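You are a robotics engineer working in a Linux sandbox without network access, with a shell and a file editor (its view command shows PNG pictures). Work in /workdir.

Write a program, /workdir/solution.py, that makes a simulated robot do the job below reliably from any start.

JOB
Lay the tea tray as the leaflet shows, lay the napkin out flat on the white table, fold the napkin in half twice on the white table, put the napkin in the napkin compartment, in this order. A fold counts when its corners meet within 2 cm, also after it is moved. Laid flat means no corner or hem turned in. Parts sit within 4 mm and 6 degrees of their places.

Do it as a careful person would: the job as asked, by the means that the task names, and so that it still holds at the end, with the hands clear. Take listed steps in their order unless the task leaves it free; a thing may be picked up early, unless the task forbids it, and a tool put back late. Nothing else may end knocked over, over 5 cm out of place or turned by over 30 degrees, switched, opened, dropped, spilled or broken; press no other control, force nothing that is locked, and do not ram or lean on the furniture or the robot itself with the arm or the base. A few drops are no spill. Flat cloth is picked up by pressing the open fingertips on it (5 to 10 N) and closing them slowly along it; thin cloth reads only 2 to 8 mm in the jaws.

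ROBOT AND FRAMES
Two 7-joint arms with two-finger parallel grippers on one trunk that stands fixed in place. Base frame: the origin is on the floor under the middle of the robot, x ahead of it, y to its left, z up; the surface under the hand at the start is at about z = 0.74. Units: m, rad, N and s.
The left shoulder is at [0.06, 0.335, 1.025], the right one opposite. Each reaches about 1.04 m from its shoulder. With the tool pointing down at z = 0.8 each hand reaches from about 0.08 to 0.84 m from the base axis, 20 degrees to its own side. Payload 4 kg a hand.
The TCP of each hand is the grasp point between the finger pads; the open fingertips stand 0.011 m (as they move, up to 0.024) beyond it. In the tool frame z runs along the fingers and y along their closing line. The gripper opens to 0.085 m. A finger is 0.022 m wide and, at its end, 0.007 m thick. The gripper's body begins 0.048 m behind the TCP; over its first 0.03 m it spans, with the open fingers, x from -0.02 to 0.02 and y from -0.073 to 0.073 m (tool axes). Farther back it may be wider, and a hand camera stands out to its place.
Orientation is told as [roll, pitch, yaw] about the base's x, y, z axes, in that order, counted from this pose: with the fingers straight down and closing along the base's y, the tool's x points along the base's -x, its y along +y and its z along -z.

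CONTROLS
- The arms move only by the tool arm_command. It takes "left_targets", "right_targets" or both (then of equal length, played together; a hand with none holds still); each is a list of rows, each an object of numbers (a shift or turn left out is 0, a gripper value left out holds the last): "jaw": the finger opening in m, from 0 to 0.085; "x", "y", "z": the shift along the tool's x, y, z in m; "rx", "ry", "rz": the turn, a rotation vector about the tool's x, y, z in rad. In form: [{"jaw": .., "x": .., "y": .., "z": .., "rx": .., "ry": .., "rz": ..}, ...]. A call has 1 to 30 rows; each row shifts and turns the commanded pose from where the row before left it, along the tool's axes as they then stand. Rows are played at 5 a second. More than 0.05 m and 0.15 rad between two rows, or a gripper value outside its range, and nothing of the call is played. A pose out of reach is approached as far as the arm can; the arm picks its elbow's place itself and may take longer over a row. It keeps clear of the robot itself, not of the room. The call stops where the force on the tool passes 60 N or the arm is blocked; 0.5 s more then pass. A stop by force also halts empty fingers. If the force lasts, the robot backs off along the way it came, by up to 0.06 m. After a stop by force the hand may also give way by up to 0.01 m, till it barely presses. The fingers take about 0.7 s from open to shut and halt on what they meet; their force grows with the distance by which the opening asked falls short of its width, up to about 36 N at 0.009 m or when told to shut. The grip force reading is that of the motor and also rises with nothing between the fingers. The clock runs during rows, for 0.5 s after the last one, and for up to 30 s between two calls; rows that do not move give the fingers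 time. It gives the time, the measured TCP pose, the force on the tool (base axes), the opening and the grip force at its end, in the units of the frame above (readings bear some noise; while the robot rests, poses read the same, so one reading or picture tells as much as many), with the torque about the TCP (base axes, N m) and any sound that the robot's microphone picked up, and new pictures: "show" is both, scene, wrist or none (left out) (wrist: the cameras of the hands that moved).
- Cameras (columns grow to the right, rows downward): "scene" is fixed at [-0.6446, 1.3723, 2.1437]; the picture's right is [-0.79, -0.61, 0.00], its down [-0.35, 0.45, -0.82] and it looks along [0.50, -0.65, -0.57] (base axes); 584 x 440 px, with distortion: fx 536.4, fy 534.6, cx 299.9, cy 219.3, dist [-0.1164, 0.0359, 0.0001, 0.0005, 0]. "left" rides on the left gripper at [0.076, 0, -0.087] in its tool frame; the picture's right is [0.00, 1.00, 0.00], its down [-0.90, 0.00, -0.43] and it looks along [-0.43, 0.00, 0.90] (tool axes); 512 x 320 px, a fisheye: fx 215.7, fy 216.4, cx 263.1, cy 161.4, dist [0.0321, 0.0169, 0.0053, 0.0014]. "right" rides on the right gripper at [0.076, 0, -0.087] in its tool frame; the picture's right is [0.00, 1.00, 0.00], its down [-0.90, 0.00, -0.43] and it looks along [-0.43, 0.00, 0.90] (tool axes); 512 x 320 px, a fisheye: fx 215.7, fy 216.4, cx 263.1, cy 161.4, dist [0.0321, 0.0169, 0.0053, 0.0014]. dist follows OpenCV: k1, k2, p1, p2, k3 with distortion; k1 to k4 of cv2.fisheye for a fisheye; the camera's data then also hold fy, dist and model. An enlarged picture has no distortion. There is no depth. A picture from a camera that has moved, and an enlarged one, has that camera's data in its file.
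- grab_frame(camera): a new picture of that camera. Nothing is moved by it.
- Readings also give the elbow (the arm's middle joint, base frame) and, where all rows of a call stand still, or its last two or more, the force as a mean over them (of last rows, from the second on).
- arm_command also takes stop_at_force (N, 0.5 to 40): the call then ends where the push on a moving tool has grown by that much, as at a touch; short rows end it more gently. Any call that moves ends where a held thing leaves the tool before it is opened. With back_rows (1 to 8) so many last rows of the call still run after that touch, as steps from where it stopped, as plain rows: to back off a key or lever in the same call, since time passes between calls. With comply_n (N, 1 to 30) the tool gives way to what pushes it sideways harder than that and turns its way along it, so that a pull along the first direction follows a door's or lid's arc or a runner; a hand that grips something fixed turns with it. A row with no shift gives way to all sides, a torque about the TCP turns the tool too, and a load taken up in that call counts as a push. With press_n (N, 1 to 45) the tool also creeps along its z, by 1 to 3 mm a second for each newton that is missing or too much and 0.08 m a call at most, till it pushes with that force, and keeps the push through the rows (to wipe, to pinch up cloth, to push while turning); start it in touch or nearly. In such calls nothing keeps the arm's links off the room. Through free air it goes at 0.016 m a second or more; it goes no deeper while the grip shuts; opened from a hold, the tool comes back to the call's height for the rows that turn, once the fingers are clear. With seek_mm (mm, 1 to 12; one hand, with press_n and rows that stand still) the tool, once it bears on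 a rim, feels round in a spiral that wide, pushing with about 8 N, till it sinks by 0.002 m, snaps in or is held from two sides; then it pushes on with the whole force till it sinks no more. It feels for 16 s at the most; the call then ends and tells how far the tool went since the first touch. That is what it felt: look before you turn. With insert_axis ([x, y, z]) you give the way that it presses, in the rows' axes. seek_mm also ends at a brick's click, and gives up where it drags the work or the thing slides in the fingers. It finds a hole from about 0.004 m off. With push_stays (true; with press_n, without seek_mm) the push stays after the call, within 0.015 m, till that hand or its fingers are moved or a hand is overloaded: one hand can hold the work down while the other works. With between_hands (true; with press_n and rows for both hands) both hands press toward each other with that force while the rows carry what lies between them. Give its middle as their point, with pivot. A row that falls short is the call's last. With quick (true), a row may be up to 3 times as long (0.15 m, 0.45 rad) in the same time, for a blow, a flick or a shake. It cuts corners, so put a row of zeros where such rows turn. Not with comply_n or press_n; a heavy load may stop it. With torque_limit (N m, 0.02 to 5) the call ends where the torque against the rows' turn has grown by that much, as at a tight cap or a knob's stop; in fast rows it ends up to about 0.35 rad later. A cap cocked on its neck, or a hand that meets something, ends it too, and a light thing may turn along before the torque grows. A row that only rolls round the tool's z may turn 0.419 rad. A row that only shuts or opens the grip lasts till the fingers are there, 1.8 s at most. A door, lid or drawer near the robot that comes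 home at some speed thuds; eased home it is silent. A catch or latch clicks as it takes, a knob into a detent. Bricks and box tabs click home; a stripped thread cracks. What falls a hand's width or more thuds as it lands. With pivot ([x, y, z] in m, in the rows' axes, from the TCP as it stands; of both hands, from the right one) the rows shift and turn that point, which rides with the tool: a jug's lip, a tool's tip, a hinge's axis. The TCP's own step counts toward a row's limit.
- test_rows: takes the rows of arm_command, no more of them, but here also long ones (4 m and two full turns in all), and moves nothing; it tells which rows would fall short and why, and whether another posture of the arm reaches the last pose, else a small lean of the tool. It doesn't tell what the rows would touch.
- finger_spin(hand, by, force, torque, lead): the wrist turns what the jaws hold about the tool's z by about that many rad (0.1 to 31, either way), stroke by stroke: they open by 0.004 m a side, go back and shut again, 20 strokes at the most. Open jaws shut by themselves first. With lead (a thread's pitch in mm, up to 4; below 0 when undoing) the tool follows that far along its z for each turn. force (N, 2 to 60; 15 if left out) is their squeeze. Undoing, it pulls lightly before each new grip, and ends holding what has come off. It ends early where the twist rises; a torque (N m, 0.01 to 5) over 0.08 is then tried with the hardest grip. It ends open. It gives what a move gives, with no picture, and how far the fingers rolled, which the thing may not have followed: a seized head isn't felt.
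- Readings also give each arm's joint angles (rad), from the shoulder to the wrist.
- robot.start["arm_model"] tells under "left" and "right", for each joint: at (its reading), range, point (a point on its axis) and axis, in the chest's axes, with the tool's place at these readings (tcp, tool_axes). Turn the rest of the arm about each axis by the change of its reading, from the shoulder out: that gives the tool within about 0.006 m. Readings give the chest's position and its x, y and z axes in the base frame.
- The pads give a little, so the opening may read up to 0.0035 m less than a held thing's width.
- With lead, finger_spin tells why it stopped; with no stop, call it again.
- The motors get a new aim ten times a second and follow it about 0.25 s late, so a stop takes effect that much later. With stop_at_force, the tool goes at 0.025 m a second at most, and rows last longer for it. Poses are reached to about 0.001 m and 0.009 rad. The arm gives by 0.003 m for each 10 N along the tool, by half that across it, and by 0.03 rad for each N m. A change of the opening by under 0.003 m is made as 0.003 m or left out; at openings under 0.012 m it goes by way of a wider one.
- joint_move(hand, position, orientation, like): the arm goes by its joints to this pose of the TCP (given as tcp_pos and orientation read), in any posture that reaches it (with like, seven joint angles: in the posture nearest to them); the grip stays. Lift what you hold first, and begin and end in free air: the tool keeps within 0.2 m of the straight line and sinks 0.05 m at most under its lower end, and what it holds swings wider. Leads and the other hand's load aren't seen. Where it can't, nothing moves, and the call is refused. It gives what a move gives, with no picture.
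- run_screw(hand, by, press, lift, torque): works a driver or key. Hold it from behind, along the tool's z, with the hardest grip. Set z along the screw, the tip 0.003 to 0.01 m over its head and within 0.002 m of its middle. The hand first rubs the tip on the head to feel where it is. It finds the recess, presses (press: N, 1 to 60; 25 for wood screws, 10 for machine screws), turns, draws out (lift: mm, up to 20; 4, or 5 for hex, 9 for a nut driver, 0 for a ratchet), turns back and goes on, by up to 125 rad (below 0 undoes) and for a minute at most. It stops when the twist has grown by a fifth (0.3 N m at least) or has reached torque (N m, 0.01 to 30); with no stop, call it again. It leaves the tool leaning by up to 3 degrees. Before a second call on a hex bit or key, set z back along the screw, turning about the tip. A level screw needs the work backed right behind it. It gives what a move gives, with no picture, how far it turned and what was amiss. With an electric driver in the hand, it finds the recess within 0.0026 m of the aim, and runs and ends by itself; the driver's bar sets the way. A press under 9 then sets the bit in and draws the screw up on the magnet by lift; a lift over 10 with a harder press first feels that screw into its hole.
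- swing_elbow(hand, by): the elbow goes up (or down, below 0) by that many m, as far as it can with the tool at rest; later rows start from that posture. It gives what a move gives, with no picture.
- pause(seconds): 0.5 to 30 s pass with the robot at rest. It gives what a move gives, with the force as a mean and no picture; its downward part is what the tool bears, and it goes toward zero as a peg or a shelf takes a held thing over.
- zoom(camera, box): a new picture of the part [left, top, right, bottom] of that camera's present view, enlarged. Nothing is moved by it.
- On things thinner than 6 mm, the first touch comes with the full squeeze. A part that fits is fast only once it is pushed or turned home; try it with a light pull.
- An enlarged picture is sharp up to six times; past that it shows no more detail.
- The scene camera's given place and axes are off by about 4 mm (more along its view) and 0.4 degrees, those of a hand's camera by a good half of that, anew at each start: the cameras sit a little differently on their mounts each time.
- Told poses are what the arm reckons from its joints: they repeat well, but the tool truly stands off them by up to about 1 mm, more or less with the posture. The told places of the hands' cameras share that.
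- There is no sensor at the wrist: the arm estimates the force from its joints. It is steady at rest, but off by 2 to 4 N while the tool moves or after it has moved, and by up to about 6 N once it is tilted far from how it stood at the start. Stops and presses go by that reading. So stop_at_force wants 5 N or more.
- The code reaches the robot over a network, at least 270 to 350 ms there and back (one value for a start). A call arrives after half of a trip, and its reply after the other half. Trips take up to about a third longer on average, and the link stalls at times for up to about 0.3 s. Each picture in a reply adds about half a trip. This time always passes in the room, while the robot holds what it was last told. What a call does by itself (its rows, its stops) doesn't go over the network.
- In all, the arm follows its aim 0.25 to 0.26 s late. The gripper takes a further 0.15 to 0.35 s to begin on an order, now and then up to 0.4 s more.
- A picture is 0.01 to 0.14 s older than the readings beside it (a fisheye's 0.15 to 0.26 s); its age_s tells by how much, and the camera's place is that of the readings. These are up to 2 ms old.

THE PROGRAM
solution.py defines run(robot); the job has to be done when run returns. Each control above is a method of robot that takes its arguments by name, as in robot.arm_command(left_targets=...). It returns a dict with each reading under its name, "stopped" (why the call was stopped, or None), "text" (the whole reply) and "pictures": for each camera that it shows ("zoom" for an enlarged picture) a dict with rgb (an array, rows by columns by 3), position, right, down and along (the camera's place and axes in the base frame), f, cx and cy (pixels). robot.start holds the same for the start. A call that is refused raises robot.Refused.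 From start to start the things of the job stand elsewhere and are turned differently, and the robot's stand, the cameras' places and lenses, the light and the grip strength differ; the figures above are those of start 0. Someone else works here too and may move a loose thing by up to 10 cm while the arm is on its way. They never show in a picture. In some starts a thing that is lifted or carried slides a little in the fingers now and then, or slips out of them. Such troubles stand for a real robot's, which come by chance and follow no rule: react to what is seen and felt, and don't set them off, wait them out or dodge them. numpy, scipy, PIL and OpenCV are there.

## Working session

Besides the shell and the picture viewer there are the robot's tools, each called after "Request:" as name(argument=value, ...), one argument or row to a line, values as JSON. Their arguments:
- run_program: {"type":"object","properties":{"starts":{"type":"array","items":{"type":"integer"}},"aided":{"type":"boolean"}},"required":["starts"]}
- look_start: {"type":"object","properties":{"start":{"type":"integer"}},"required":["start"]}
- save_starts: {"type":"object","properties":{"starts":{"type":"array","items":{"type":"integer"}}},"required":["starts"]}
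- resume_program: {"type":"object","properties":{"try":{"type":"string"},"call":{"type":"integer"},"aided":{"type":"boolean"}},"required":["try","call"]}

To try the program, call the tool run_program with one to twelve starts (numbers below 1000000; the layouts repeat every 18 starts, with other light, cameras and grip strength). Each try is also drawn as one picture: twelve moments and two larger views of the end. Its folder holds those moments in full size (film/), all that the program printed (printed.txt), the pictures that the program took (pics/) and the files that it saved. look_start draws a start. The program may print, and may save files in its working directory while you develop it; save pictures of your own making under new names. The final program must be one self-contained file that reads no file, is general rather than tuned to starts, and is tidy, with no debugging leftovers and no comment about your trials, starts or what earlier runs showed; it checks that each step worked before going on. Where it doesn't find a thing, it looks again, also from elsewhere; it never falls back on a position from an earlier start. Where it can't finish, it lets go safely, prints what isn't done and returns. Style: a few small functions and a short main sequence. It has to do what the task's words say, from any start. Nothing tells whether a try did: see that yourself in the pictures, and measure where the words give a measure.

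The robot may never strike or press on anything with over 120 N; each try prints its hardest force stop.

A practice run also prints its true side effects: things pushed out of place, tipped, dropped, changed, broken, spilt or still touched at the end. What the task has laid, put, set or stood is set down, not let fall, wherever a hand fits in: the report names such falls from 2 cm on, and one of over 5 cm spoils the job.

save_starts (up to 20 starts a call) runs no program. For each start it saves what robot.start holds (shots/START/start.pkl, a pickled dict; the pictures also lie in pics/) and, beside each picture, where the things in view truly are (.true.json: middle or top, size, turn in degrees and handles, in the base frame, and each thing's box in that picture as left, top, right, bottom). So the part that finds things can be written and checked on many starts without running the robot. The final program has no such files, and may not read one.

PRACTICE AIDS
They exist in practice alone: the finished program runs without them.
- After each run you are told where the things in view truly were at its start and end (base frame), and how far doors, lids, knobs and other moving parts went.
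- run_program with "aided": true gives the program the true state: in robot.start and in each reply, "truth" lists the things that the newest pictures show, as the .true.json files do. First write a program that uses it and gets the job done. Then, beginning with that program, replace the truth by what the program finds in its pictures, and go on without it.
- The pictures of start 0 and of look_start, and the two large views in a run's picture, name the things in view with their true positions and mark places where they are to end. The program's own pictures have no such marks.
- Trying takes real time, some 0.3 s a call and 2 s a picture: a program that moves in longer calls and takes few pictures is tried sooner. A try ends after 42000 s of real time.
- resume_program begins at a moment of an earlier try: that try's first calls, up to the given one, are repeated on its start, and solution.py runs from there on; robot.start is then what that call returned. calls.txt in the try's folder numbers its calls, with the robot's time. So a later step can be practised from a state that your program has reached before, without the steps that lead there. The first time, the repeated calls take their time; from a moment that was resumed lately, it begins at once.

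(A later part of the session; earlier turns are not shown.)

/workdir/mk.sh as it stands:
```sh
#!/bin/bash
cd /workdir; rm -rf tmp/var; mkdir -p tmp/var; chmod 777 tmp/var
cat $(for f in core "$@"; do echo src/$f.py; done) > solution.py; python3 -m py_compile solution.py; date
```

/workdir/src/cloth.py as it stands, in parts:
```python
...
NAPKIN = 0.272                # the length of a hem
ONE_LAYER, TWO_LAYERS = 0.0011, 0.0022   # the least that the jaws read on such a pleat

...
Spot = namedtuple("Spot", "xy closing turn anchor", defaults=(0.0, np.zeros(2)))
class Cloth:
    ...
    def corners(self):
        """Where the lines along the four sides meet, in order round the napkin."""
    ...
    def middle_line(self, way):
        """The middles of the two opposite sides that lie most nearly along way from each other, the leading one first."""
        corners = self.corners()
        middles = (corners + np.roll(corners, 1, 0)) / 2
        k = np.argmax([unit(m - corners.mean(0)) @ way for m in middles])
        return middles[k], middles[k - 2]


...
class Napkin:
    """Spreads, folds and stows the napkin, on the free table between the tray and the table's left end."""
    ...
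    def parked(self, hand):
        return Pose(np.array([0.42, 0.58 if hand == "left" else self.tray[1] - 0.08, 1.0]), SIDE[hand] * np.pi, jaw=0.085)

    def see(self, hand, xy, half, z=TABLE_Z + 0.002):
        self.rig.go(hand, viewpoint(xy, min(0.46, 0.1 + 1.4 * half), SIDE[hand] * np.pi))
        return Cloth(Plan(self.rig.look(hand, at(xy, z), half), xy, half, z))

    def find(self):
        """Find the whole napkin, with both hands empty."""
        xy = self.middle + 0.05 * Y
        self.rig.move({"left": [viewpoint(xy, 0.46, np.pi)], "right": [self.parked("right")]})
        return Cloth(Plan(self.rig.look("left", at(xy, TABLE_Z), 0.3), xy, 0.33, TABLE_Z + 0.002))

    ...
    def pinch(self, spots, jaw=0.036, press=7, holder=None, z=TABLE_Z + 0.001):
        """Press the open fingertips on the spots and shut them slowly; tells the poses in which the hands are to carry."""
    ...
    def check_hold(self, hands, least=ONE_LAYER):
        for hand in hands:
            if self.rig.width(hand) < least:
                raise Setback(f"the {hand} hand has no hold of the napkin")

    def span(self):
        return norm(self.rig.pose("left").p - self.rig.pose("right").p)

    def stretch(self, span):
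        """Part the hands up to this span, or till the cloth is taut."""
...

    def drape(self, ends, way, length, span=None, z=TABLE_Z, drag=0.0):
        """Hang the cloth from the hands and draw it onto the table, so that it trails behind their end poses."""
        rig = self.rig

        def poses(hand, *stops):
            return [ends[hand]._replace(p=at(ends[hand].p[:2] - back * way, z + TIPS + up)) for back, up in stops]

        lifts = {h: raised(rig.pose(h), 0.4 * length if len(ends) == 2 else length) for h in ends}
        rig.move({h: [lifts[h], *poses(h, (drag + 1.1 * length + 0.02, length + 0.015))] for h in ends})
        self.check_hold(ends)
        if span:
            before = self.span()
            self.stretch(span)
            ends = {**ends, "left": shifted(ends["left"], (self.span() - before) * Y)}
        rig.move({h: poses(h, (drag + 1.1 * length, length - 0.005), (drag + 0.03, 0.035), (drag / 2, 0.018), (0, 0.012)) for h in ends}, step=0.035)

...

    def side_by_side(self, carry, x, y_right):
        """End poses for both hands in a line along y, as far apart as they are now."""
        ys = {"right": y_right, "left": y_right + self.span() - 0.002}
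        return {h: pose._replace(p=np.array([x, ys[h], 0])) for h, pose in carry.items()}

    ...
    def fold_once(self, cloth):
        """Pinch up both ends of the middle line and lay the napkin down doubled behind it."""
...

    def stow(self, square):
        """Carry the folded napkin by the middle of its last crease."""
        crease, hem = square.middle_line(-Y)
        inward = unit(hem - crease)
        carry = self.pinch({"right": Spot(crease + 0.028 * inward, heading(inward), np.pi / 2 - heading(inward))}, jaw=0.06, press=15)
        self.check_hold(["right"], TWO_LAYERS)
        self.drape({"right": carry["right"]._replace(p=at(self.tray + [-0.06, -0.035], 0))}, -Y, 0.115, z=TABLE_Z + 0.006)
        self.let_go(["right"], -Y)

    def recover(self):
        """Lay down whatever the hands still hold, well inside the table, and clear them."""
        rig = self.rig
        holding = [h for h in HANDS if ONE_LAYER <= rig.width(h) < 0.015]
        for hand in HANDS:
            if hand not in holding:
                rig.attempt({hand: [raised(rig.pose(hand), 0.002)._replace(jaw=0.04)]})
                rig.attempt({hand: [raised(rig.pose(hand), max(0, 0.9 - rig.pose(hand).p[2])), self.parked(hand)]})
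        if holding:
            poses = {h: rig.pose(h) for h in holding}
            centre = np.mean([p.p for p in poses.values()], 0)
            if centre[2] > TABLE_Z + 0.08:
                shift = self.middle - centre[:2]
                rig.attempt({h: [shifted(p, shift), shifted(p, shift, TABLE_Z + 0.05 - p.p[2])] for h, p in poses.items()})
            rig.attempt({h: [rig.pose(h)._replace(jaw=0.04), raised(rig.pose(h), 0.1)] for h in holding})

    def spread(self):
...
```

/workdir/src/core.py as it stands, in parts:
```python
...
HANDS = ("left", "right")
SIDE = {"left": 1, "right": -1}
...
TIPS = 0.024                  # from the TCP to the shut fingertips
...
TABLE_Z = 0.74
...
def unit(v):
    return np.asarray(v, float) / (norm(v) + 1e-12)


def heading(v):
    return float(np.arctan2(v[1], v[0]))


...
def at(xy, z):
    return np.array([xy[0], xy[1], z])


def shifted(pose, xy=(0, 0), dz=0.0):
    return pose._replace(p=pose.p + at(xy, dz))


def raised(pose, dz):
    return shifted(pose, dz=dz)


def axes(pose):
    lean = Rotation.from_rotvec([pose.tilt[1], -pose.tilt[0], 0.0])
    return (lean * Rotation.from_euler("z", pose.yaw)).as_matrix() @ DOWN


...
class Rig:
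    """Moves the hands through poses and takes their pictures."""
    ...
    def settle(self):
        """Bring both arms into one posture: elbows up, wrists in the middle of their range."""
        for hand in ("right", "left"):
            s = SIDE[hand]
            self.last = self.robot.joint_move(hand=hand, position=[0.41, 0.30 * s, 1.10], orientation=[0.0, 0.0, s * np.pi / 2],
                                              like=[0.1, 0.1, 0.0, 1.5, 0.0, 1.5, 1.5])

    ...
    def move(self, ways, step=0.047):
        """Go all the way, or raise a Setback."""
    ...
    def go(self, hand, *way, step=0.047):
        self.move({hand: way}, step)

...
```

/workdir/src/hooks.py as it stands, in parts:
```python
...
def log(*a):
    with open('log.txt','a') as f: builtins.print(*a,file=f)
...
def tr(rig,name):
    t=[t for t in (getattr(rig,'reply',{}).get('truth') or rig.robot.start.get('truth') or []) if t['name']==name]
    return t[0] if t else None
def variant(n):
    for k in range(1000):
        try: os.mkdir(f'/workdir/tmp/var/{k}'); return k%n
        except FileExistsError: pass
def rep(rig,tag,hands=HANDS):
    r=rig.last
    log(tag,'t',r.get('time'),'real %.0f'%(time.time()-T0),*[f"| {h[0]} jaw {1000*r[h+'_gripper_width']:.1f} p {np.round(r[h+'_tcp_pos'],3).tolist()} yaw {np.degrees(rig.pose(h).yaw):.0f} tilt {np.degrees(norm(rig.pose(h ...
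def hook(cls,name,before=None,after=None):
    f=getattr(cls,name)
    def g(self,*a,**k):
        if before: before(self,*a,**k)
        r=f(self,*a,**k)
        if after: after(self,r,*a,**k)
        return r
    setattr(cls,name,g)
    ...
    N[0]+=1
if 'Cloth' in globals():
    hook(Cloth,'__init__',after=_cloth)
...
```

View /workdir/tmp/a.png

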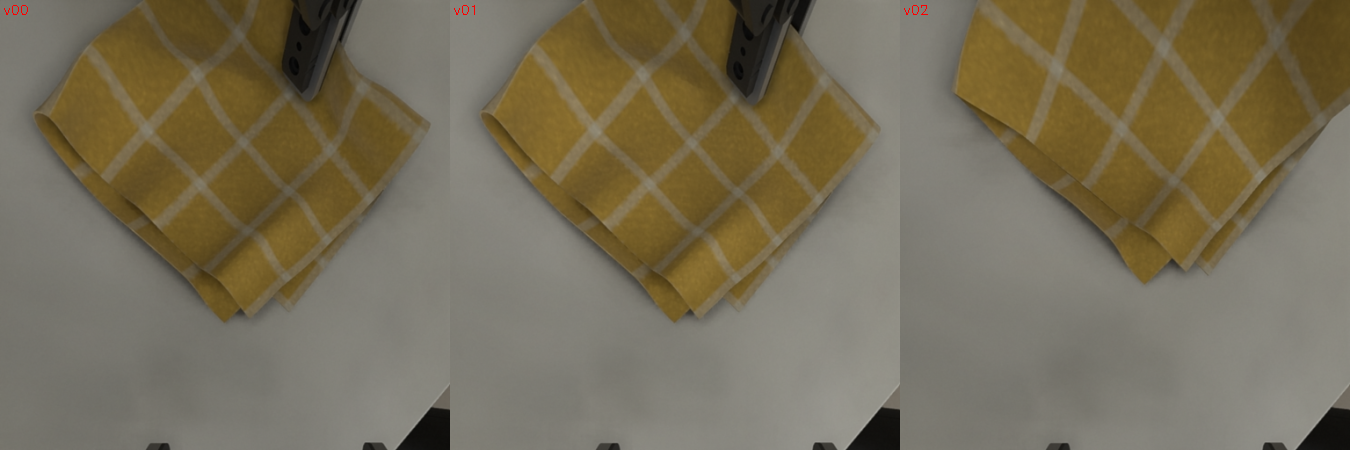

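```bash
cd /workdir && python3 - <<'E'
s=open('src/cloth.py').read()
old=s[s.index("    def drape("):s.index("    def side_by_side")]
new='''    def drape(self, ends, way, length, span=None, lean=0.0):
        """Hang the cloth from the hands and draw it onto the table, so that it trails behind their end poses."""
        rig = self.rig

        def poses(hand, *stops):
            end, way_points = ends[hand], []
            for back, up, leaning in stops:
                pose = end._replace(tilt=end.tilt - leaning * lean * way)
                way_points.append(pose._replace(p=at(end.p[:2] - back * way, TABLE_Z + up) + TIPS * (at(axes(end)[:2, 2], 0) - axes(pose)[:, 2])))
            return way_points

        lifts = {h: raised(rig.pose(h), 0.4 * length if len(ends) == 2 else length) for h in ends}
        rig.move({h: [lifts[h], *poses(h, (1.1 * length + 0.02, length + 0.015, 0))] for h in ends})
        self.check_hold(ends)
        if span:
            before = self.span()
            self.stretch(span)
            ends = {**ends, "left": shifted(ends["left"], (self.span() - before) * Y)}
        rig.move({h: poses(h, (1.1 * length, length - 0.005, 0), (0.03, 0.035, 0.8), (0, 0.012 + 0.008 * lean, 1)) for h in ends}, step=0.035)

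    def let_go(self, hands, way=(0, 0), jaw=0.04):
        poses = {h: self.rig.pose(h)._replace(jaw=jaw) for h in hands}
        self.rig.move({h: [p, shifted(p, 0.004 * np.array(way)), shifted(p, 0.02 * np.array(way) - 0.08 * axes(p)[:2, 2], 0.08)] for h, p in poses.items()})

'''
s=s.replace(old,new)
old=s[s.index("    def stow("):s.index("    def recover")]
new='''    def stow(self, square):
        """Pin all layers with one finger, scoop up the last crease with the other, and slide the napkin over the tray's rim."""
        crease, hem = square.middle_line(-Y)
        inward = unit(hem - crease)
        spot = Spot(crease + 0.011 * inward, heading(inward), np.pi / 2 - heading(inward), inward)
        carry = self.pinch({"right": spot}, jaw=0.05, press=10)["right"]
        self.check_hold(["right"], ALL_LAYERS)
        place = self.tray + [-0.06, -0.045]
        stops = [(carry.p[:2] - 0.02 * Y, 0.035), ((place[0], self.tray[1] + 0.13), 0.04), (place + 0.04 * Y, 0.035), (place, 0.018)]
        self.rig.go("right", *[carry._replace(p=at(xy, TABLE_Z + TIPS + up)) for xy, up in stops], step=0.02)
        self.let_go(["right"], -Y)

'''
s=s.replace(old,new)
s=s.replace("ONE_LAYER, TWO_LAYERS = 0.0011, 0.0022   #","ONE_LAYER, TWO_LAYERS, ALL_LAYERS = 0.0011, 0.0022, 0.002   #")
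open('src/cloth.py','w').write(s)
s=open('src/hooks.py').read()
s=s.replace("if 'Cloth' in globals():","PEEK=[0]\nif 'Cloth' in globals():\n    hook(Napkin,'check_hold',before=lambda s,hands,*a: PEEK[0] and not a and peek3(s.rig,list(hands)[0]))")
s+='''def peek3(rig,cam):
    rig.reply=rig.robot.grab_frame(camera=cam); n=tr(rig,'napkin')
    log('  corners-hand',np.round(1000*(np.array(n['own_corners'])-rig.pose(cam).p)).astype(int).tolist())
'''
open('src/hooks.py','w').write(s)
E
cat > src/m2.py <<'E'
class True_:
    def __init__(s,rig,cloth): s.c=np.array(tr(rig,'napkin')['own_corners'])[:,:2]; s.cloth=cloth
def run(robot):
    v=variant(4); two=v%2; lean=(0,0.8)[v//2]
    log('VARIANT two',two,'lean',lean)
    rig = Rig(robot)
    tray=np.array(tr(rig,'white table')['top'][:2])-[0.14,0.2]
    rig.settle()
    nap=Napkin(rig,tray)
    try:
        cloth=nap.spread()
        log('FLAT')
        c=np.array(tr(rig,'napkin')['own_corners'])[:,:2]
        log('seen-true centre',np.round(1000*(cloth.corners().mean(0)-c.mean(0)),1))
        cloth.corners=lambda: c-0.002*X
        nap.fold_once(cloth)
        strip=nap.find()
        c=np.array(tr(rig,'napkin')['own_corners'])[:,:2]
        ends=np.array(strip.middle_line(X)); along = unit(ends[0] - ends[1]); across=np.array([-along[1],along[0]])
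        err=(c.mean(0)-ends[1])@across; log('true-seen middle %.1f'%(1000*err))
        ends=ends+(err+(0.008,0.004)[v//2])*across
        PEEK[0]=1
        if two:
            nap.pinch({h: Spot(xy - 0.018 * SIDE[h] * along, heading(across)) for h, xy in zip(HANDS, ends)}, jaw=0.066, press=22)
            hands=HANDS
        else:
            rig.go('left',nap.parked('left'))
            nap.pinch({'right': Spot(ends.mean(0), heading(across))}, jaw=0.066, press=22)
            hands=['right']
        shift = (nap.right + 0.06 - strip.centre[1]) * Y
        nap.drape({h: shifted(rig.pose(h), shift) for h in hands}, -Y, 0.11, lean=lean)
        PEEK[0]=0
        nap.let_go(hands,-Y)
        rig.go('left',nap.parked('left'))
        sq=nap.see('right',np.array([strip.centre[0],nap.right+0.1]),0.14)
        nap.stow(sq)
        nap.see('right',nap.tray-0.06*X,0.17)
    except Setback as e:
        log('SETBACK',e)
    rep(rig,'end')
E
./mk.sh cloth hooks m2; cat mock.py | head -40
```

```text
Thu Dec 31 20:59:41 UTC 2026
"""Kinematic stand-in: checks row limits, reach and joint ranges; replays one picture."""
import pickle,json,numpy as np,sys,glob,cv2
from scipy.spatial.transform import Rotation as Ro
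DOWN=np.diag([-1.,1,-1])
class Mock:
    class Refused(Exception): pass
    def __init__(s,start):
        d=pickle.load(open(f'/workdir/shots/{start}/start.pkl','rb')); s.start=d; s.m=d['arm_model']
        T={}
        for c in ('scene','left','right'):
            for t in json.load(open(f'/workdir/shots/{start}/pics/000_{c}.true.json'))['things']: T[t['name']]=t
        d['truth']=list(T.values()); s.q={h:np.array(s.m[h]['at']) for h in ('left','right')}; s.jaw={'left':.085,'right':.085}; s.t=0
    def fk(s,h,q):
        m=s.m[h]; R=np.eye(3); p=np.zeros(3); P=[];A=[]
        for i in range(7):
            a=np.array(m['axis'][i]); a=a/np.linalg.norm(a); o=np.array(m['point'][i])
            P.append(R@o+p); A.append(R@a)
            Q=Ro.from_rotvec(a*(q[i]-m['at'][i])).as_matrix(); p=p+R@(o-Q@o); R=R@Q
        z=np.array([0,0,1.025])
        return R@m['tcp']+p+z, Ro.from_matrix(R@np.array(m['tool_axes']).T).as_matrix(), np.array(P)+z, np.array(A)
    def ik(s,h,p,R,q):
        lo,hi=np.array(s.m[h]['range']).T
        for _ in range(40):
            c,S,P,A=s.fk(h,q); e=np.r_[p-c,0.3*Ro.from_matrix(R@S.T).as_rotvec()]
            if np.linalg.norm(e)<2e-4: break
            J=np.vstack([np.cross(A,c-P).T,0.3*A.T]); dq=J.T@np.linalg.solve(J@J.T+1e-4*np.eye(6),e)
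            free=~(((q+dq)>hi)|((q+dq)<lo))
            if not free.all(): J=J*free; dq=J.T@np.linalg.solve(J@J.T+1e-4*np.eye(6),e)
            q=np.clip(q+dq*min(1,0.3/abs(dq).max()),lo,hi)
        return q,np.linalg.norm(e)
    def reply(s,text=''):
        r={'stopped':None,'text':text,'time':round(s.t,1),'truth':s.start['truth'],'pictures':{}}
        for h in s.q:
            p,R,P,A=s.fk(h,s.q[h]); r[h+'_tcp_pos']=p.round(4).tolist(); r[h+'_orientation']=Ro.from_matrix(R@DOWN).as_euler('xyz').round(4).tolist()
            r[h+'_gripper_width']=max(s.jaw[h],0.003); r[h+'_joint angles']=s.q[h].round(2).tolist(); r[h+'_contact_force']=[0,0,0]; r[h+'_elbow']=P[3].round(3).tolist()
        return r
    def arm_command(s,left_targets=None,right_targets=None,**k):
        for h,rows in (('left',left_targets),('right',right_targets)):
            if not rows: continue
            assert len(rows)<=30; p,R=s.fk(h,s.q[h])[:2]
```

```bash
cd /workdir && ls runs | tail -3 && tail -45 solution.py | head -20; tail -25 mock.py
```

```text
027_start12
028_start12
029_start12
    else: rig.reply=rig.robot.grab_frame(camera=cam)
    n=tr(rig,'napkin'); log('  peek',tag,corner_note(n) if n else None,n and n['top_z'])
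def peek3(rig,cam):
    rig.reply=rig.robot.grab_frame(camera=cam); n=tr(rig,'napkin')
    log('  corners-hand',np.round(1000*(np.array(n['own_corners'])-rig.pose(cam).p)).astype(int).tolist())
class True_:
    def __init__(s,rig,cloth): s.c=np.array(tr(rig,'napkin')['own_corners'])[:,:2]; s.cloth=cloth
def run(robot):
    v=variant(4); two=v%2; lean=(0,0.8)[v//2]
    log('VARIANT two',two,'lean',lean)
    rig = Rig(robot)
    tray=np.array(tr(rig,'white table')['top'][:2])-[0.14,0.2]
    rig.settle()
    nap=Napkin(rig,tray)
    try:
        cloth=nap.spread()
        log('FLAT')
        c=np.array(tr(rig,'napkin')['own_corners'])[:,:2]
        log('seen-true centre',np.round(1000*(cloth.corners().mean(0)-c.mean(0)),1))
        cloth.corners=lambda: c-0.002*X
                assert np.linalg.norm(d)<=.05*f and np.linalg.norm(w)<=.15*f,(d,w)
                p=p+R@d; R=R@Ro.from_rotvec(w).as_matrix(); s.jaw[h]=r.get('jaw',s.jaw[h])
                s.q[h],e=s.ik(h,p,R,s.q[h])
                lo,hi=np.array(s.m[h]['range']).T
                if e>2e-3 or ((s.q[h]>hi-.01)|(s.q[h]<lo+.01)).any(): print('MOCK limit t=%.0f'%s.t,h,'row',i,p.round(3),round(e,3),s.q[h].round(2))
        if k.get('press_n'): pass
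        s.t+=len(left_targets or right_targets)*.2+.9
        return s.reply()
    def joint_move(s,hand,position,orientation,like=None):
        s.q[hand],e=s.ik(hand,np.array(position),Ro.from_euler('xyz',orientation).as_matrix()@DOWN,np.array(like)); s.t+=3
        return s.reply()
    def swing_elbow(s,hand,by): return s.reply()
    def pause(s,seconds): return s.reply()
    def zoom(s,camera,box):
        r=s.reply(); p,R=s.fk(camera,s.q[camera])[:2]; o=p+R@[0.076,0,-0.087]
        im=np.full((512,512,3),170,np.uint8); k=int(0.07/(o[2]-0.74)*300)
        cv2.fillPoly(im,[np.array([[256-k,256],[256,256-k],[256+k,256],[256,256+k]])],(150,110,30))
        r['pictures']={'zoom':dict(rgb=im,position=o,right=np.array([0,-1.,0]),down=np.array([-1.,0,0]),along=np.array([0,0,-1.]),f=300,cx=256,cy=256)}; return r
if __name__=='__main__':
    import os,runpy
    os.makedirs('/workdir/tmp/mock',exist_ok=True); os.chdir('/workdir/tmp/mock')
    for st in sys.argv[1:]:
        if os.path.exists('log.txt'): os.remove('log.txt')
        print('== start',st); runpy.run_path('/workdir/solution.py')['run'](Mock(int(st)))
        if os.path.exists('log.txt'): print(open('log.txt').read())
```

```bash
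cd /workdir && cp solution.py tmp/keep.py && echo "Napkin.spread=Napkin.find" >> solution.py && python3 mock.py 0 1 2 3 2>&1 | grep -v "^VIEW\|corners-hand\|hold" | cut -c1-170; ./mk.sh cloth hooks m2
```

```text
== start 0
Traceback (most recent call last):
  File "/workdir/mock.py", line 66, in <module>
    print('== start',st); runpy.run_path('/workdir/solution.py')['run'](Mock(int(st)))
                          ~~~~~~~~~~~~~~~~~~~~~~~~~~~~~~~~~~~~~~~~~~~~~^^^^^^^^^^^^^^^
  File "/workdir/solution.py", line 651, in run
    nap.pinch({'right': Spot(ends.mean(0), heading(across))}, jaw=0.066, press=22)
    ~~~~~~~~~^^^^^^^^^^^^^^^^^^^^^^^^^^^^^^^^^^^^^^^^^^^^^^^^^^^^^^^^^^^^^^^^^^^^^
  File "/workdir/solution.py", line 399, in pinch
  File "/workdir/solution.py", line 580, in g
    r=f(self,*a,**k)
  File "/workdir/solution.py", line 579, in g
    if before: before(self,*a,**k)
               ~~~~~~^^^^^^^^^^^^^
  File "/workdir/solution.py", line 610, in <lambda>
  File "/workdir/solution.py", line 622, in peek3
    rig.reply=rig.robot.grab_frame(camera=cam); n=tr(rig,'napkin')
              ^^^^^^^^^^^^^^^^^^^^
AttributeError: 'Mock' object has no attribute 'grab_frame'
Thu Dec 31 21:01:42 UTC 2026
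```

```bash
cd /workdir && sed -i 's/    def pause(s,seconds): return s.reply()/    def pause(s,seconds): return s.reply()\n    def grab_frame(s,camera): return s.reply()/' mock.py && echo "Napkin.spread=Napkin.find" >> solution.py && python3 mock.py 0 1 2 3 2>&1 | grep -v "^VIEW\|corners-hand\|hold" | cut -c1-170; ./mk.sh cloth hooks m2; wc -l solution.py
```

```text
== start 0
VARIANT two 0 lean 0
FLAT
seen-true centre [ 3.8 96. ]
  laid t 23.8 real 0 | l jaw 3.0 p [0.515, 0.123, 0.776] yaw 270 tilt 0 F [0, 0, 0] | r jaw 3.0 p [0.515, 0.066, 0.776] yaw -270 tilt 0 F [0, 0, 0]
true-seen middle -70.5
  laid t 45.4 real 1 | r jaw 3.0 p [0.411, 0.066, 0.776] yaw -45 tilt 0 F [0, 0, 0]
end t 75.3 real 1 | l jaw 85.0 p [0.42, 0.58, 1.0] yaw 180 tilt 0 F [0, 0, 0] | r jaw 85.0 p [0.335, -0.13, 0.979] yaw -180 tilt 10 F [0, 0, 0]

== start 1
VARIANT two 1 lean 0
FLAT
seen-true centre [28.  86.8]
  laid t 23.4 real 0 | l jaw 3.0 p [0.575, 0.08, 0.776] yaw 270 tilt 0 F [0, 0, 0] | r jaw 3.0 p [0.575, 0.016, 0.776] yaw -270 tilt 0 F [0, 0, 0]
true-seen middle -81.1
  laid t 42.5 real 1 | l jaw 3.0 p [0.577, -0.016, 0.776] yaw 135 tilt 8 F [0, 0, 0] | r jaw 3.0 p [0.524, 0.038, 0.771] yaw -45 tilt 36 F [0, 0, 0]
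end t 69.4 real 1 | l jaw 85.0 p [0.42, 0.58, 1.0] yaw 180 tilt 0 F [0, 0, 0] | r jaw 85.0 p [0.485, -0.18, 0.979] yaw -180 tilt 10 F [0, 0, 0]

== start 2
VARIANT two 0 lean 0.8
FLAT
seen-true centre [-37.3 100. ]
  laid t 23.4 real 0 | l jaw 3.0 p [0.54, 0.091, 0.776] yaw 270 tilt 0 F [0, 0, 0] | r jaw 3.0 p [0.54, 0.016, 0.776] yaw -270 tilt 0 F [0, 0, 0]
true-seen middle -44.4
  laid t 45.4 real 1 | r jaw 3.0 p [0.526, 0.014, 0.775] yaw -45 tilt 46 F [0, 0, 0]
end t 69.7 real 1 | l jaw 85.0 p [0.42, 0.58, 1.0] yaw 180 tilt 0 F [0, 0, 0] | r jaw 85.0 p [0.435, -0.18, 0.979] yaw -180 tilt 10 F [0, 0, 0]

== start 3
VARIANT two 1 lean 0.8
FLAT
seen-true centre [58.7  6.5]
SETBACK the napkin is out of the right hand's reach
end t 9.1 real 0 | l jaw 85.0 p [0.545, 0.236, 1.101] yaw 180 tilt 10 F [0, 0, 0] | r jaw 85.0 p [0.42, -0.21, 1.0] yaw -180 tilt 0 F [0, 0, 0]

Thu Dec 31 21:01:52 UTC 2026
663 solution.py
```

Request:
run_program(
  starts=[0,1,2,3,4,5,6,7],
  aided=true,
)

```text
start 0: the program ran to its end; ended at 198 s after 67 calls; force stops 0; side effects: none; picture: runs/030_start0/film.png
truly, at the start (base frame, m): coaster middle [0.31, -0.322, 0.748], turned 69.0 degrees; teacup middle [0.455, -0.35, 0.773], turned 64.0 degrees; teacup cover middle [0.455, -0.486, 0.753], turned 114.0 degrees; sugar pot middle [0.655, -0.3, 0.761], turned -74.0 degrees; sugar pot lid middle [0.302, -0.48, 0.753], turned 175.0 degrees; creamer middle [0.635, -0.384, 0.766], turned 82.0 degrees; napkin middle [0.447, 0.116, 0.761], its own corners [[0.492, 0.134, 0.741], [0.442, 0.212, 0.745], [0.367, 0.141, 0.741], [0.504, 0.073, 0.741]], 21% lying open; white table top [0.595, 0.07, 0.74], turned 90.0 degrees; napkin compartment top [0.395, -0.13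, 0.746], turned -90.0 degrees; leaflet middle [0.773, 0.061, 0.873], turned -95.0 degrees; tea tray middle [0.455, -0.13, 0.749], turned -90.0 degrees
truly, at the end (base frame, m): coaster middle [0.31, -0.322, 0.748], turned 69.0 degrees; teacup middle [0.455, -0.35, 0.773], turned 64.0 degrees; teacup cover middle [0.455, -0.486, 0.753], turned 114.0 degrees; sugar pot middle [0.655, -0.3, 0.761], turned -74.0 degrees; sugar pot lid middle [0.302, -0.48, 0.753], turned 175.0 degrees; creamer middle [0.635, -0.384, 0.766], turned 82.0 degrees; napkin middle [0.391, -0.12, 0.751], its own corners [[0.342, -0.037, 0.749], [0.339, -0.048, 0.75], [0.316, -0.067, 0.752], [0.326, -0.065, 0.747]], 27% lying open; white table top [0.595, 0.07, 0.74], turned 90.0 degrees; napkin compartment top [0.395, -0.13, 0.746], turned -90.0 degrees; tea tray middle [0.455, -0.13, 0.749], turned -90.0 degrees

start 1: the program ran to its end; ended at 313 s after 113 calls; force stops 0; side effects: none; picture: runs/030_start1/film.png
truly, at the start (base frame, m): coaster middle [0.567, -0.6, 0.748], turned -93.0 degrees; teacup middle [0.568, -0.435, 0.773], turned -3.0 degrees; teacup cover middle [0.773, -0.371, 0.753], turned 66.0 degrees; sugar pot middle [0.772, -0.468, 0.761], turned 69.0 degrees; sugar pot lid middle [0.459, -0.358, 0.753], turned 23.0 degrees; creamer middle [0.488, -0.433, 0.766], turned -80.0 degrees; napkin middle [0.568, 0.082, 0.759], its own corners [[0.606, 0.104, 0.741], [0.562, 0.174, 0.755], [0.485, 0.065, 0.741], [0.655, 0.054, 0.754]], 23% lying open; white table top [0.745, 0.02, 0.74], turned 90.0 degrees; napkin compartment top [0.545, -0.18, 0.746], turned -90.0 degrees; tea tray middle [0.605, -0.18, 0.749], turned -90.0 degrees
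truly, at the end (base frame, m): coaster middle [0.567, -0.6, 0.748], turned -93.0 degrees; teacup middle [0.568, -0.435, 0.773], turned -3.0 degrees; teacup cover middle [0.773, -0.371, 0.753], turned 66.0 degrees; sugar pot middle [0.772, -0.468, 0.761], turned 69.0 degrees; sugar pot lid middle [0.459, -0.358, 0.753], turned 23.0 degrees; creamer middle [0.488, -0.433, 0.766], turned -80.0 degrees; napkin middle [0.614, 0.156, 0.743], its own corners [[0.46, 0.279, 0.741], [0.555, 0.044, 0.741], [0.761, 0.043, 0.744], [0.73, 0.296, 0.741]], 86% lying open; white table top [0.745, 0.02, 0.74], turned 90.0 degrees; napkin compartment top [0.545, -0.18, 0.746], turned -90.0 degrees; tea tray middle [0.605, -0.18, 0.749], turned -90.0 degrees

start 2: the program ran to its end; ended at 402 s after 125 calls; force stops 0; side effects: none; picture: runs/030_start2/film.png
truly, at the start (base frame, m): coaster middle [0.547, -0.357, 0.748], turned -9.0 degrees; teacup middle [0.65, -0.443, 0.773], turned 155.0 degrees; teacup cover middle [0.483, -0.519, 0.753], turned 31.0 degrees; sugar pot middle [0.875, -0.331, 0.761], turned -6.0 degrees; sugar pot lid middle [0.605, -0.556, 0.753], turned -175.0 degrees; creamer middle [0.759, -0.413, 0.766], turned -24.0 degrees; napkin middle [0.585, 0.082, 0.758], its own corners [[0.624, 0.098, 0.741], [0.577, 0.166, 0.744], [0.513, 0.071, 0.763], [0.655, 0.009, 0.741]], 23% lying open; white table top [0.695, 0.02, 0.74], turned 90.0 degrees; napkin compartment top [0.495, -0.18, 0.746], turned -90.0 degrees; tea tray middle [0.555, -0.18, 0.749], turned -90.0 degrees; leaflet middle [0.891, -0.06, 0.873], turned -80.0 degrees
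truly, at the end (base frame, m): coaster middle [0.547, -0.357, 0.748], turned -9.0 degrees; teacup middle [0.65, -0.443, 0.773], turned 155.0 degrees; teacup cover middle [0.483, -0.519, 0.753], turned 31.0 degrees; sugar pot middle [0.875, -0.331, 0.761], turned -6.0 degrees; sugar pot lid middle [0.605, -0.556, 0.753], turned -175.0 degrees; creamer middle [0.759, -0.413, 0.766], turned -24.0 degrees; napkin middle [0.464, -0.015, 0.759], its own corners [[0.455, 0.033, 0.741], [0.38, 0.056, 0.741], [0.461, -0.022, 0.741], [0.501, -0.059, 0.741]], 21% lying open; white table top [0.695, 0.02, 0.74], turned 90.0 degrees; napkin compartment top [0.495, -0.18, 0.746], turned -90.0 degrees; tea tray middle [0.555, -0.18, 0.749], turned -90.0 degrees

start 3: the program ran to its end; ended at 424 s after 136 calls; force stops 0; side effects: none; picture: runs/030_start3/film.png
truly, at the start (base frame, m): coaster middle [0.467, -0.528, 0.748], turned -74.0 degrees; teacup middle [0.689, -0.342, 0.773], turned -92.0 degrees; teacup cover middle [0.527, -0.423, 0.753], turned 123.0 degrees; sugar pot middle [0.817, -0.382, 0.761], turned -69.0 degrees; sugar pot lid middle [0.581, -0.314, 0.753], turned 122.0 degrees; creamer middle [0.686, -0.474, 0.766], turned -137.0 degrees; napkin middle [0.533, 0.193, 0.757], its own corners [[0.596, 0.203, 0.741], [0.561, 0.266, 0.755], [0.448, 0.284, 0.744], [0.58, 0.165, 0.741]], 22% lying open; white table top [0.745, 0.07, 0.74], turned 90.0 degrees; napkin compartment top [0.545, -0.13, 0.746], turned -90.0 degrees; tea tray middle [0.605, -0.13, 0.749], turned -90.0 degrees
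truly, at the end (base frame, m): coaster middle [0.467, -0.528, 0.748], turned -74.0 degrees; teacup middle [0.689, -0.342, 0.773], turned -92.0 degrees; teacup cover middle [0.527, -0.423, 0.753], turned 123.0 degrees; sugar pot middle [0.817, -0.382, 0.761], turned -69.0 degrees; sugar pot lid middle [0.581, -0.314, 0.753], turned 122.0 degrees; creamer middle [0.686, -0.474, 0.766], turned -137.0 degrees; napkin middle [0.594, 0.177, 0.742], its own corners [[0.727, 0.039, 0.745], [0.69, 0.273, 0.741], [0.46, 0.317, 0.744], [0.456, 0.045, 0.745]], 97% lying open; white table top [0.745, 0.07, 0.74], turned 90.0 degrees; napkin compartment top [0.545, -0.13, 0.746], turned -90.0 degrees; tea tray middle [0.605, -0.13, 0.749], turned -90.0 degrees; leaflet middle [0.894, -0.096, 0.873], turned -88.0 degrees

start 4: the program ran to its end; ended at 212 s after 72 calls; force stops 0; side effects: none; picture: runs/030_start4/film.png
truly, at the start (base frame, m): coaster middle [0.405, -0.452, 0.748], turned 19.0 degrees; teacup middle [0.485, -0.381, 0.773], turned 88.0 degrees; teacup cover middle [0.544, -0.584, 0.753], turned -167.0 degrees; sugar pot middle [0.667, -0.355, 0.761], turned -56.0 degrees; sugar pot lid middle [0.629, -0.443, 0.753], turned 61.0 degrees; creamer middle [0.726, -0.475, 0.766], turned 172.0 degrees; napkin middle [0.47, 0.114, 0.755], its own corners [[0.527, 0.142, 0.741], [0.562, 0.179, 0.754], [0.421, 0.19, 0.741], [0.51, 0.068, 0.741]], 24% lying open; white table top [0.695, 0.02, 0.74], turned 90.0 degrees; napkin compartment top [0.495, -0.18, 0.746], turned -90.0 degrees; tea tray middle [0.555, -0.18, 0.749], turned -90.0 degrees
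truly, at the end (base frame, m): coaster middle [0.405, -0.452, 0.748], turned 19.0 degrees; teacup middle [0.485, -0.381, 0.773], turned 88.0 degrees; teacup cover middle [0.544, -0.584, 0.753], turned -167.0 degrees; sugar pot middle [0.667, -0.355, 0.761], turned -56.0 degrees; sugar pot lid middle [0.629, -0.443, 0.753], turned 61.0 degrees; creamer middle [0.726, -0.475, 0.766], turned 172.0 degrees; napkin middle [0.486, -0.181, 0.752], its own corners [[0.428, -0.109, 0.749], [0.414, -0.134, 0.747], [0.406, -0.144, 0.758], [0.419, -0.124, 0.747]], 26% lying open; white table top [0.695, 0.02, 0.74], turned 90.0 degrees; napkin compartment top [0.495, -0.18, 0.746], turned -90.0 degrees; tea tray middle [0.555, -0.18, 0.749], turned -90.0 degrees

start 5: the program ran to its end; ended at 640 s after 184 calls; force stops 0; side effects: none; picture: runs/030_start5/film.png
truly, at the start (base frame, m): coaster middle [0.348, -0.352, 0.748], turned 33.0 degrees; teacup middle [0.452, -0.306, 0.773], turned 22.0 degrees; teacup cover middle [0.317, -0.481, 0.753], turned -88.0 degrees; sugar pot middle [0.549, -0.309, 0.761], turned -9.0 degrees; sugar pot lid middle [0.614, -0.463, 0.753], turned 15.0 degrees; creamer middle [0.389, -0.471, 0.766], turned -130.0 degrees; napkin middle [0.411, 0.18, 0.762], its own corners [[0.465, 0.207, 0.741], [0.393, 0.261, 0.753], [0.35, 0.23, 0.741], [0.454, 0.182, 0.77]], 19% lying open; white table top [0.595, 0.07, 0.74], turned 90.0 degrees; napkin compartment top [0.395, -0.13, 0.746], turned -90.0 degrees; tea tray middle [0.455, -0.13, 0.749], turned -90.0 degrees; leaflet middle [0.791, -0.005, 0.873], turned -81.0 degrees
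truly, at the end (base frame, m): coaster middle [0.348, -0.352, 0.748], turned 33.0 degrees; teacup middle [0.452, -0.306, 0.773], turned 22.0 degrees; teacup cover middle [0.317, -0.481, 0.753], turned -88.0 degrees; sugar pot middle [0.549, -0.309, 0.761], turned -9.0 degrees; sugar pot lid middle [0.614, -0.463, 0.753], turned 15.0 degrees; creamer middle [0.389, -0.471, 0.766], turned -130.0 degrees; napkin middle [0.459, 0.188, 0.745], its own corners [[0.405, 0.298, 0.746], [0.396, 0.075, 0.741], [0.391, 0.076, 0.741], [0.402, 0.295, 0.755]], 40% lying open; white table top [0.595, 0.07, 0.74], turned 90.0 degrees; napkin compartment top [0.395, -0.13, 0.746], turned -90.0 degrees; tea tray middle [0.455, -0.13, 0.749], turned -90.0 degrees; leaflet middle [0.791, -0.005, 0.873], turned -81.0 degrees

start 6: the program ran to its end; ended at 474 s after 149 calls; force stops 0; side effects: none; picture: runs/030_start6/film.png
truly, at the start (base frame, m): coaster middle [0.442, -0.368, 0.748], turned 110.0 degrees; teacup middle [0.564, -0.359, 0.773], turned 159.0 degrees; teacup cover middle [0.468, -0.464, 0.753], turned 102.0 degrees; sugar pot middle [0.672, -0.334, 0.761], turned 48.0 degrees; sugar pot lid middle [0.71, -0.468, 0.753], turned -171.0 degrees; creamer middle [0.552, -0.527, 0.766], turned 165.0 degrees; napkin middle [0.6, 0.237, 0.759], its own corners [[0.65, 0.242, 0.741], [0.605, 0.327, 0.741], [0.568, 0.289, 0.764], [0.624, 0.123, 0.742]], 20% lying open; white table top [0.695, 0.07, 0.74], turned 90.0 degrees; napkin compartment top [0.495, -0.13, 0.746], turned -90.0 degrees; tea tray middle [0.555, -0.13, 0.749], turned -90.0 degrees; leaflet middle [0.862, -0.029, 0.873], turned -94.0 degrees
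truly, at the end (base frame, m): coaster middle [0.442, -0.368, 0.748], turned 110.0 degrees; teacup middle [0.564, -0.359, 0.773], turned 159.0 degrees; teacup cover middle [0.468, -0.464, 0.753], turned 102.0 degrees; sugar pot middle [0.672, -0.334, 0.761], turned 48.0 degrees; sugar pot lid middle [0.71, -0.468, 0.753], turned -171.0 degrees; creamer middle [0.552, -0.527, 0.766], turned 165.0 degrees; napkin middle [0.543, 0.165, 0.743], its own corners [[0.672, 0.244, 0.742], [0.423, 0.299, 0.742], [0.419, 0.083, 0.743], [0.679, 0.037, 0.748]], 81% lying open; white table top [0.695, 0.07, 0.74], turned 90.0 degrees; napkin compartment top [0.495, -0.13, 0.746], turned -90.0 degrees; tea tray middle [0.555, -0.13, 0.749], turned -90.0 degrees; leaflet middle [0.862, -0.029, 0.873], turned -94.0 degrees

start 7: the program ran to its end; ended at 525 s after 160 calls; force stops 0; side effects: none; picture: runs/030_start7/film.png
truly, at the start (base frame, m): coaster middle [0.618, -0.35, 0.748], turned -149.0 degrees; teacup middle [0.797, -0.225, 0.773], turned -95.0 degrees; teacup cover middle [0.496, -0.379, 0.753], turned 51.0 degrees; sugar pot middle [0.604, -0.241, 0.761], turned 2.0 degrees; sugar pot lid middle [0.63, -0.475, 0.753], turned 136.0 degrees; creamer middle [0.423, -0.244, 0.766], turned 80.0 degrees; napkin middle [0.423, 0.24, 0.76], its own corners [[0.477, 0.258, 0.741], [0.423, 0.329, 0.744], [0.374, 0.301, 0.741], [0.437, 0.124, 0.778]], 24% lying open; white table top [0.645, 0.12, 0.74], turned 90.0 degrees; napkin compartment top [0.445, -0.08, 0.746], turned -90.0 degrees; tea tray middle [0.505, -0.08, 0.749], turned -90.0 degrees; leaflet middle [0.862, 0.088, 0.873], turned -90.0 degrees
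truly, at the end (base frame, m): coaster middle [0.618, -0.35, 0.748], turned -149.0 degrees; teacup middle [0.797, -0.225, 0.773], turned -95.0 degrees; teacup cover middle [0.496, -0.379, 0.753], turned 51.0 degrees; sugar pot middle [0.604, -0.241, 0.761], turned 2.0 degrees; sugar pot lid middle [0.63, -0.475, 0.753], turned 136.0 degrees; creamer middle [0.423, -0.244, 0.766], turned 80.0 degrees; napkin middle [0.509, 0.245, 0.742], its own corners [[0.368, 0.379, 0.741], [0.42, 0.146, 0.745], [0.649, 0.113, 0.743], [0.627, 0.371, 0.756]], 93% lying open; white table top [0.645, 0.12, 0.74], turned 90.0 degrees; napkin compartment top [0.445, -0.08, 0.746], turned -90.0 degrees; tea tray middle [0.505, -0.08, 0.749], turned -90.0 degrees
```

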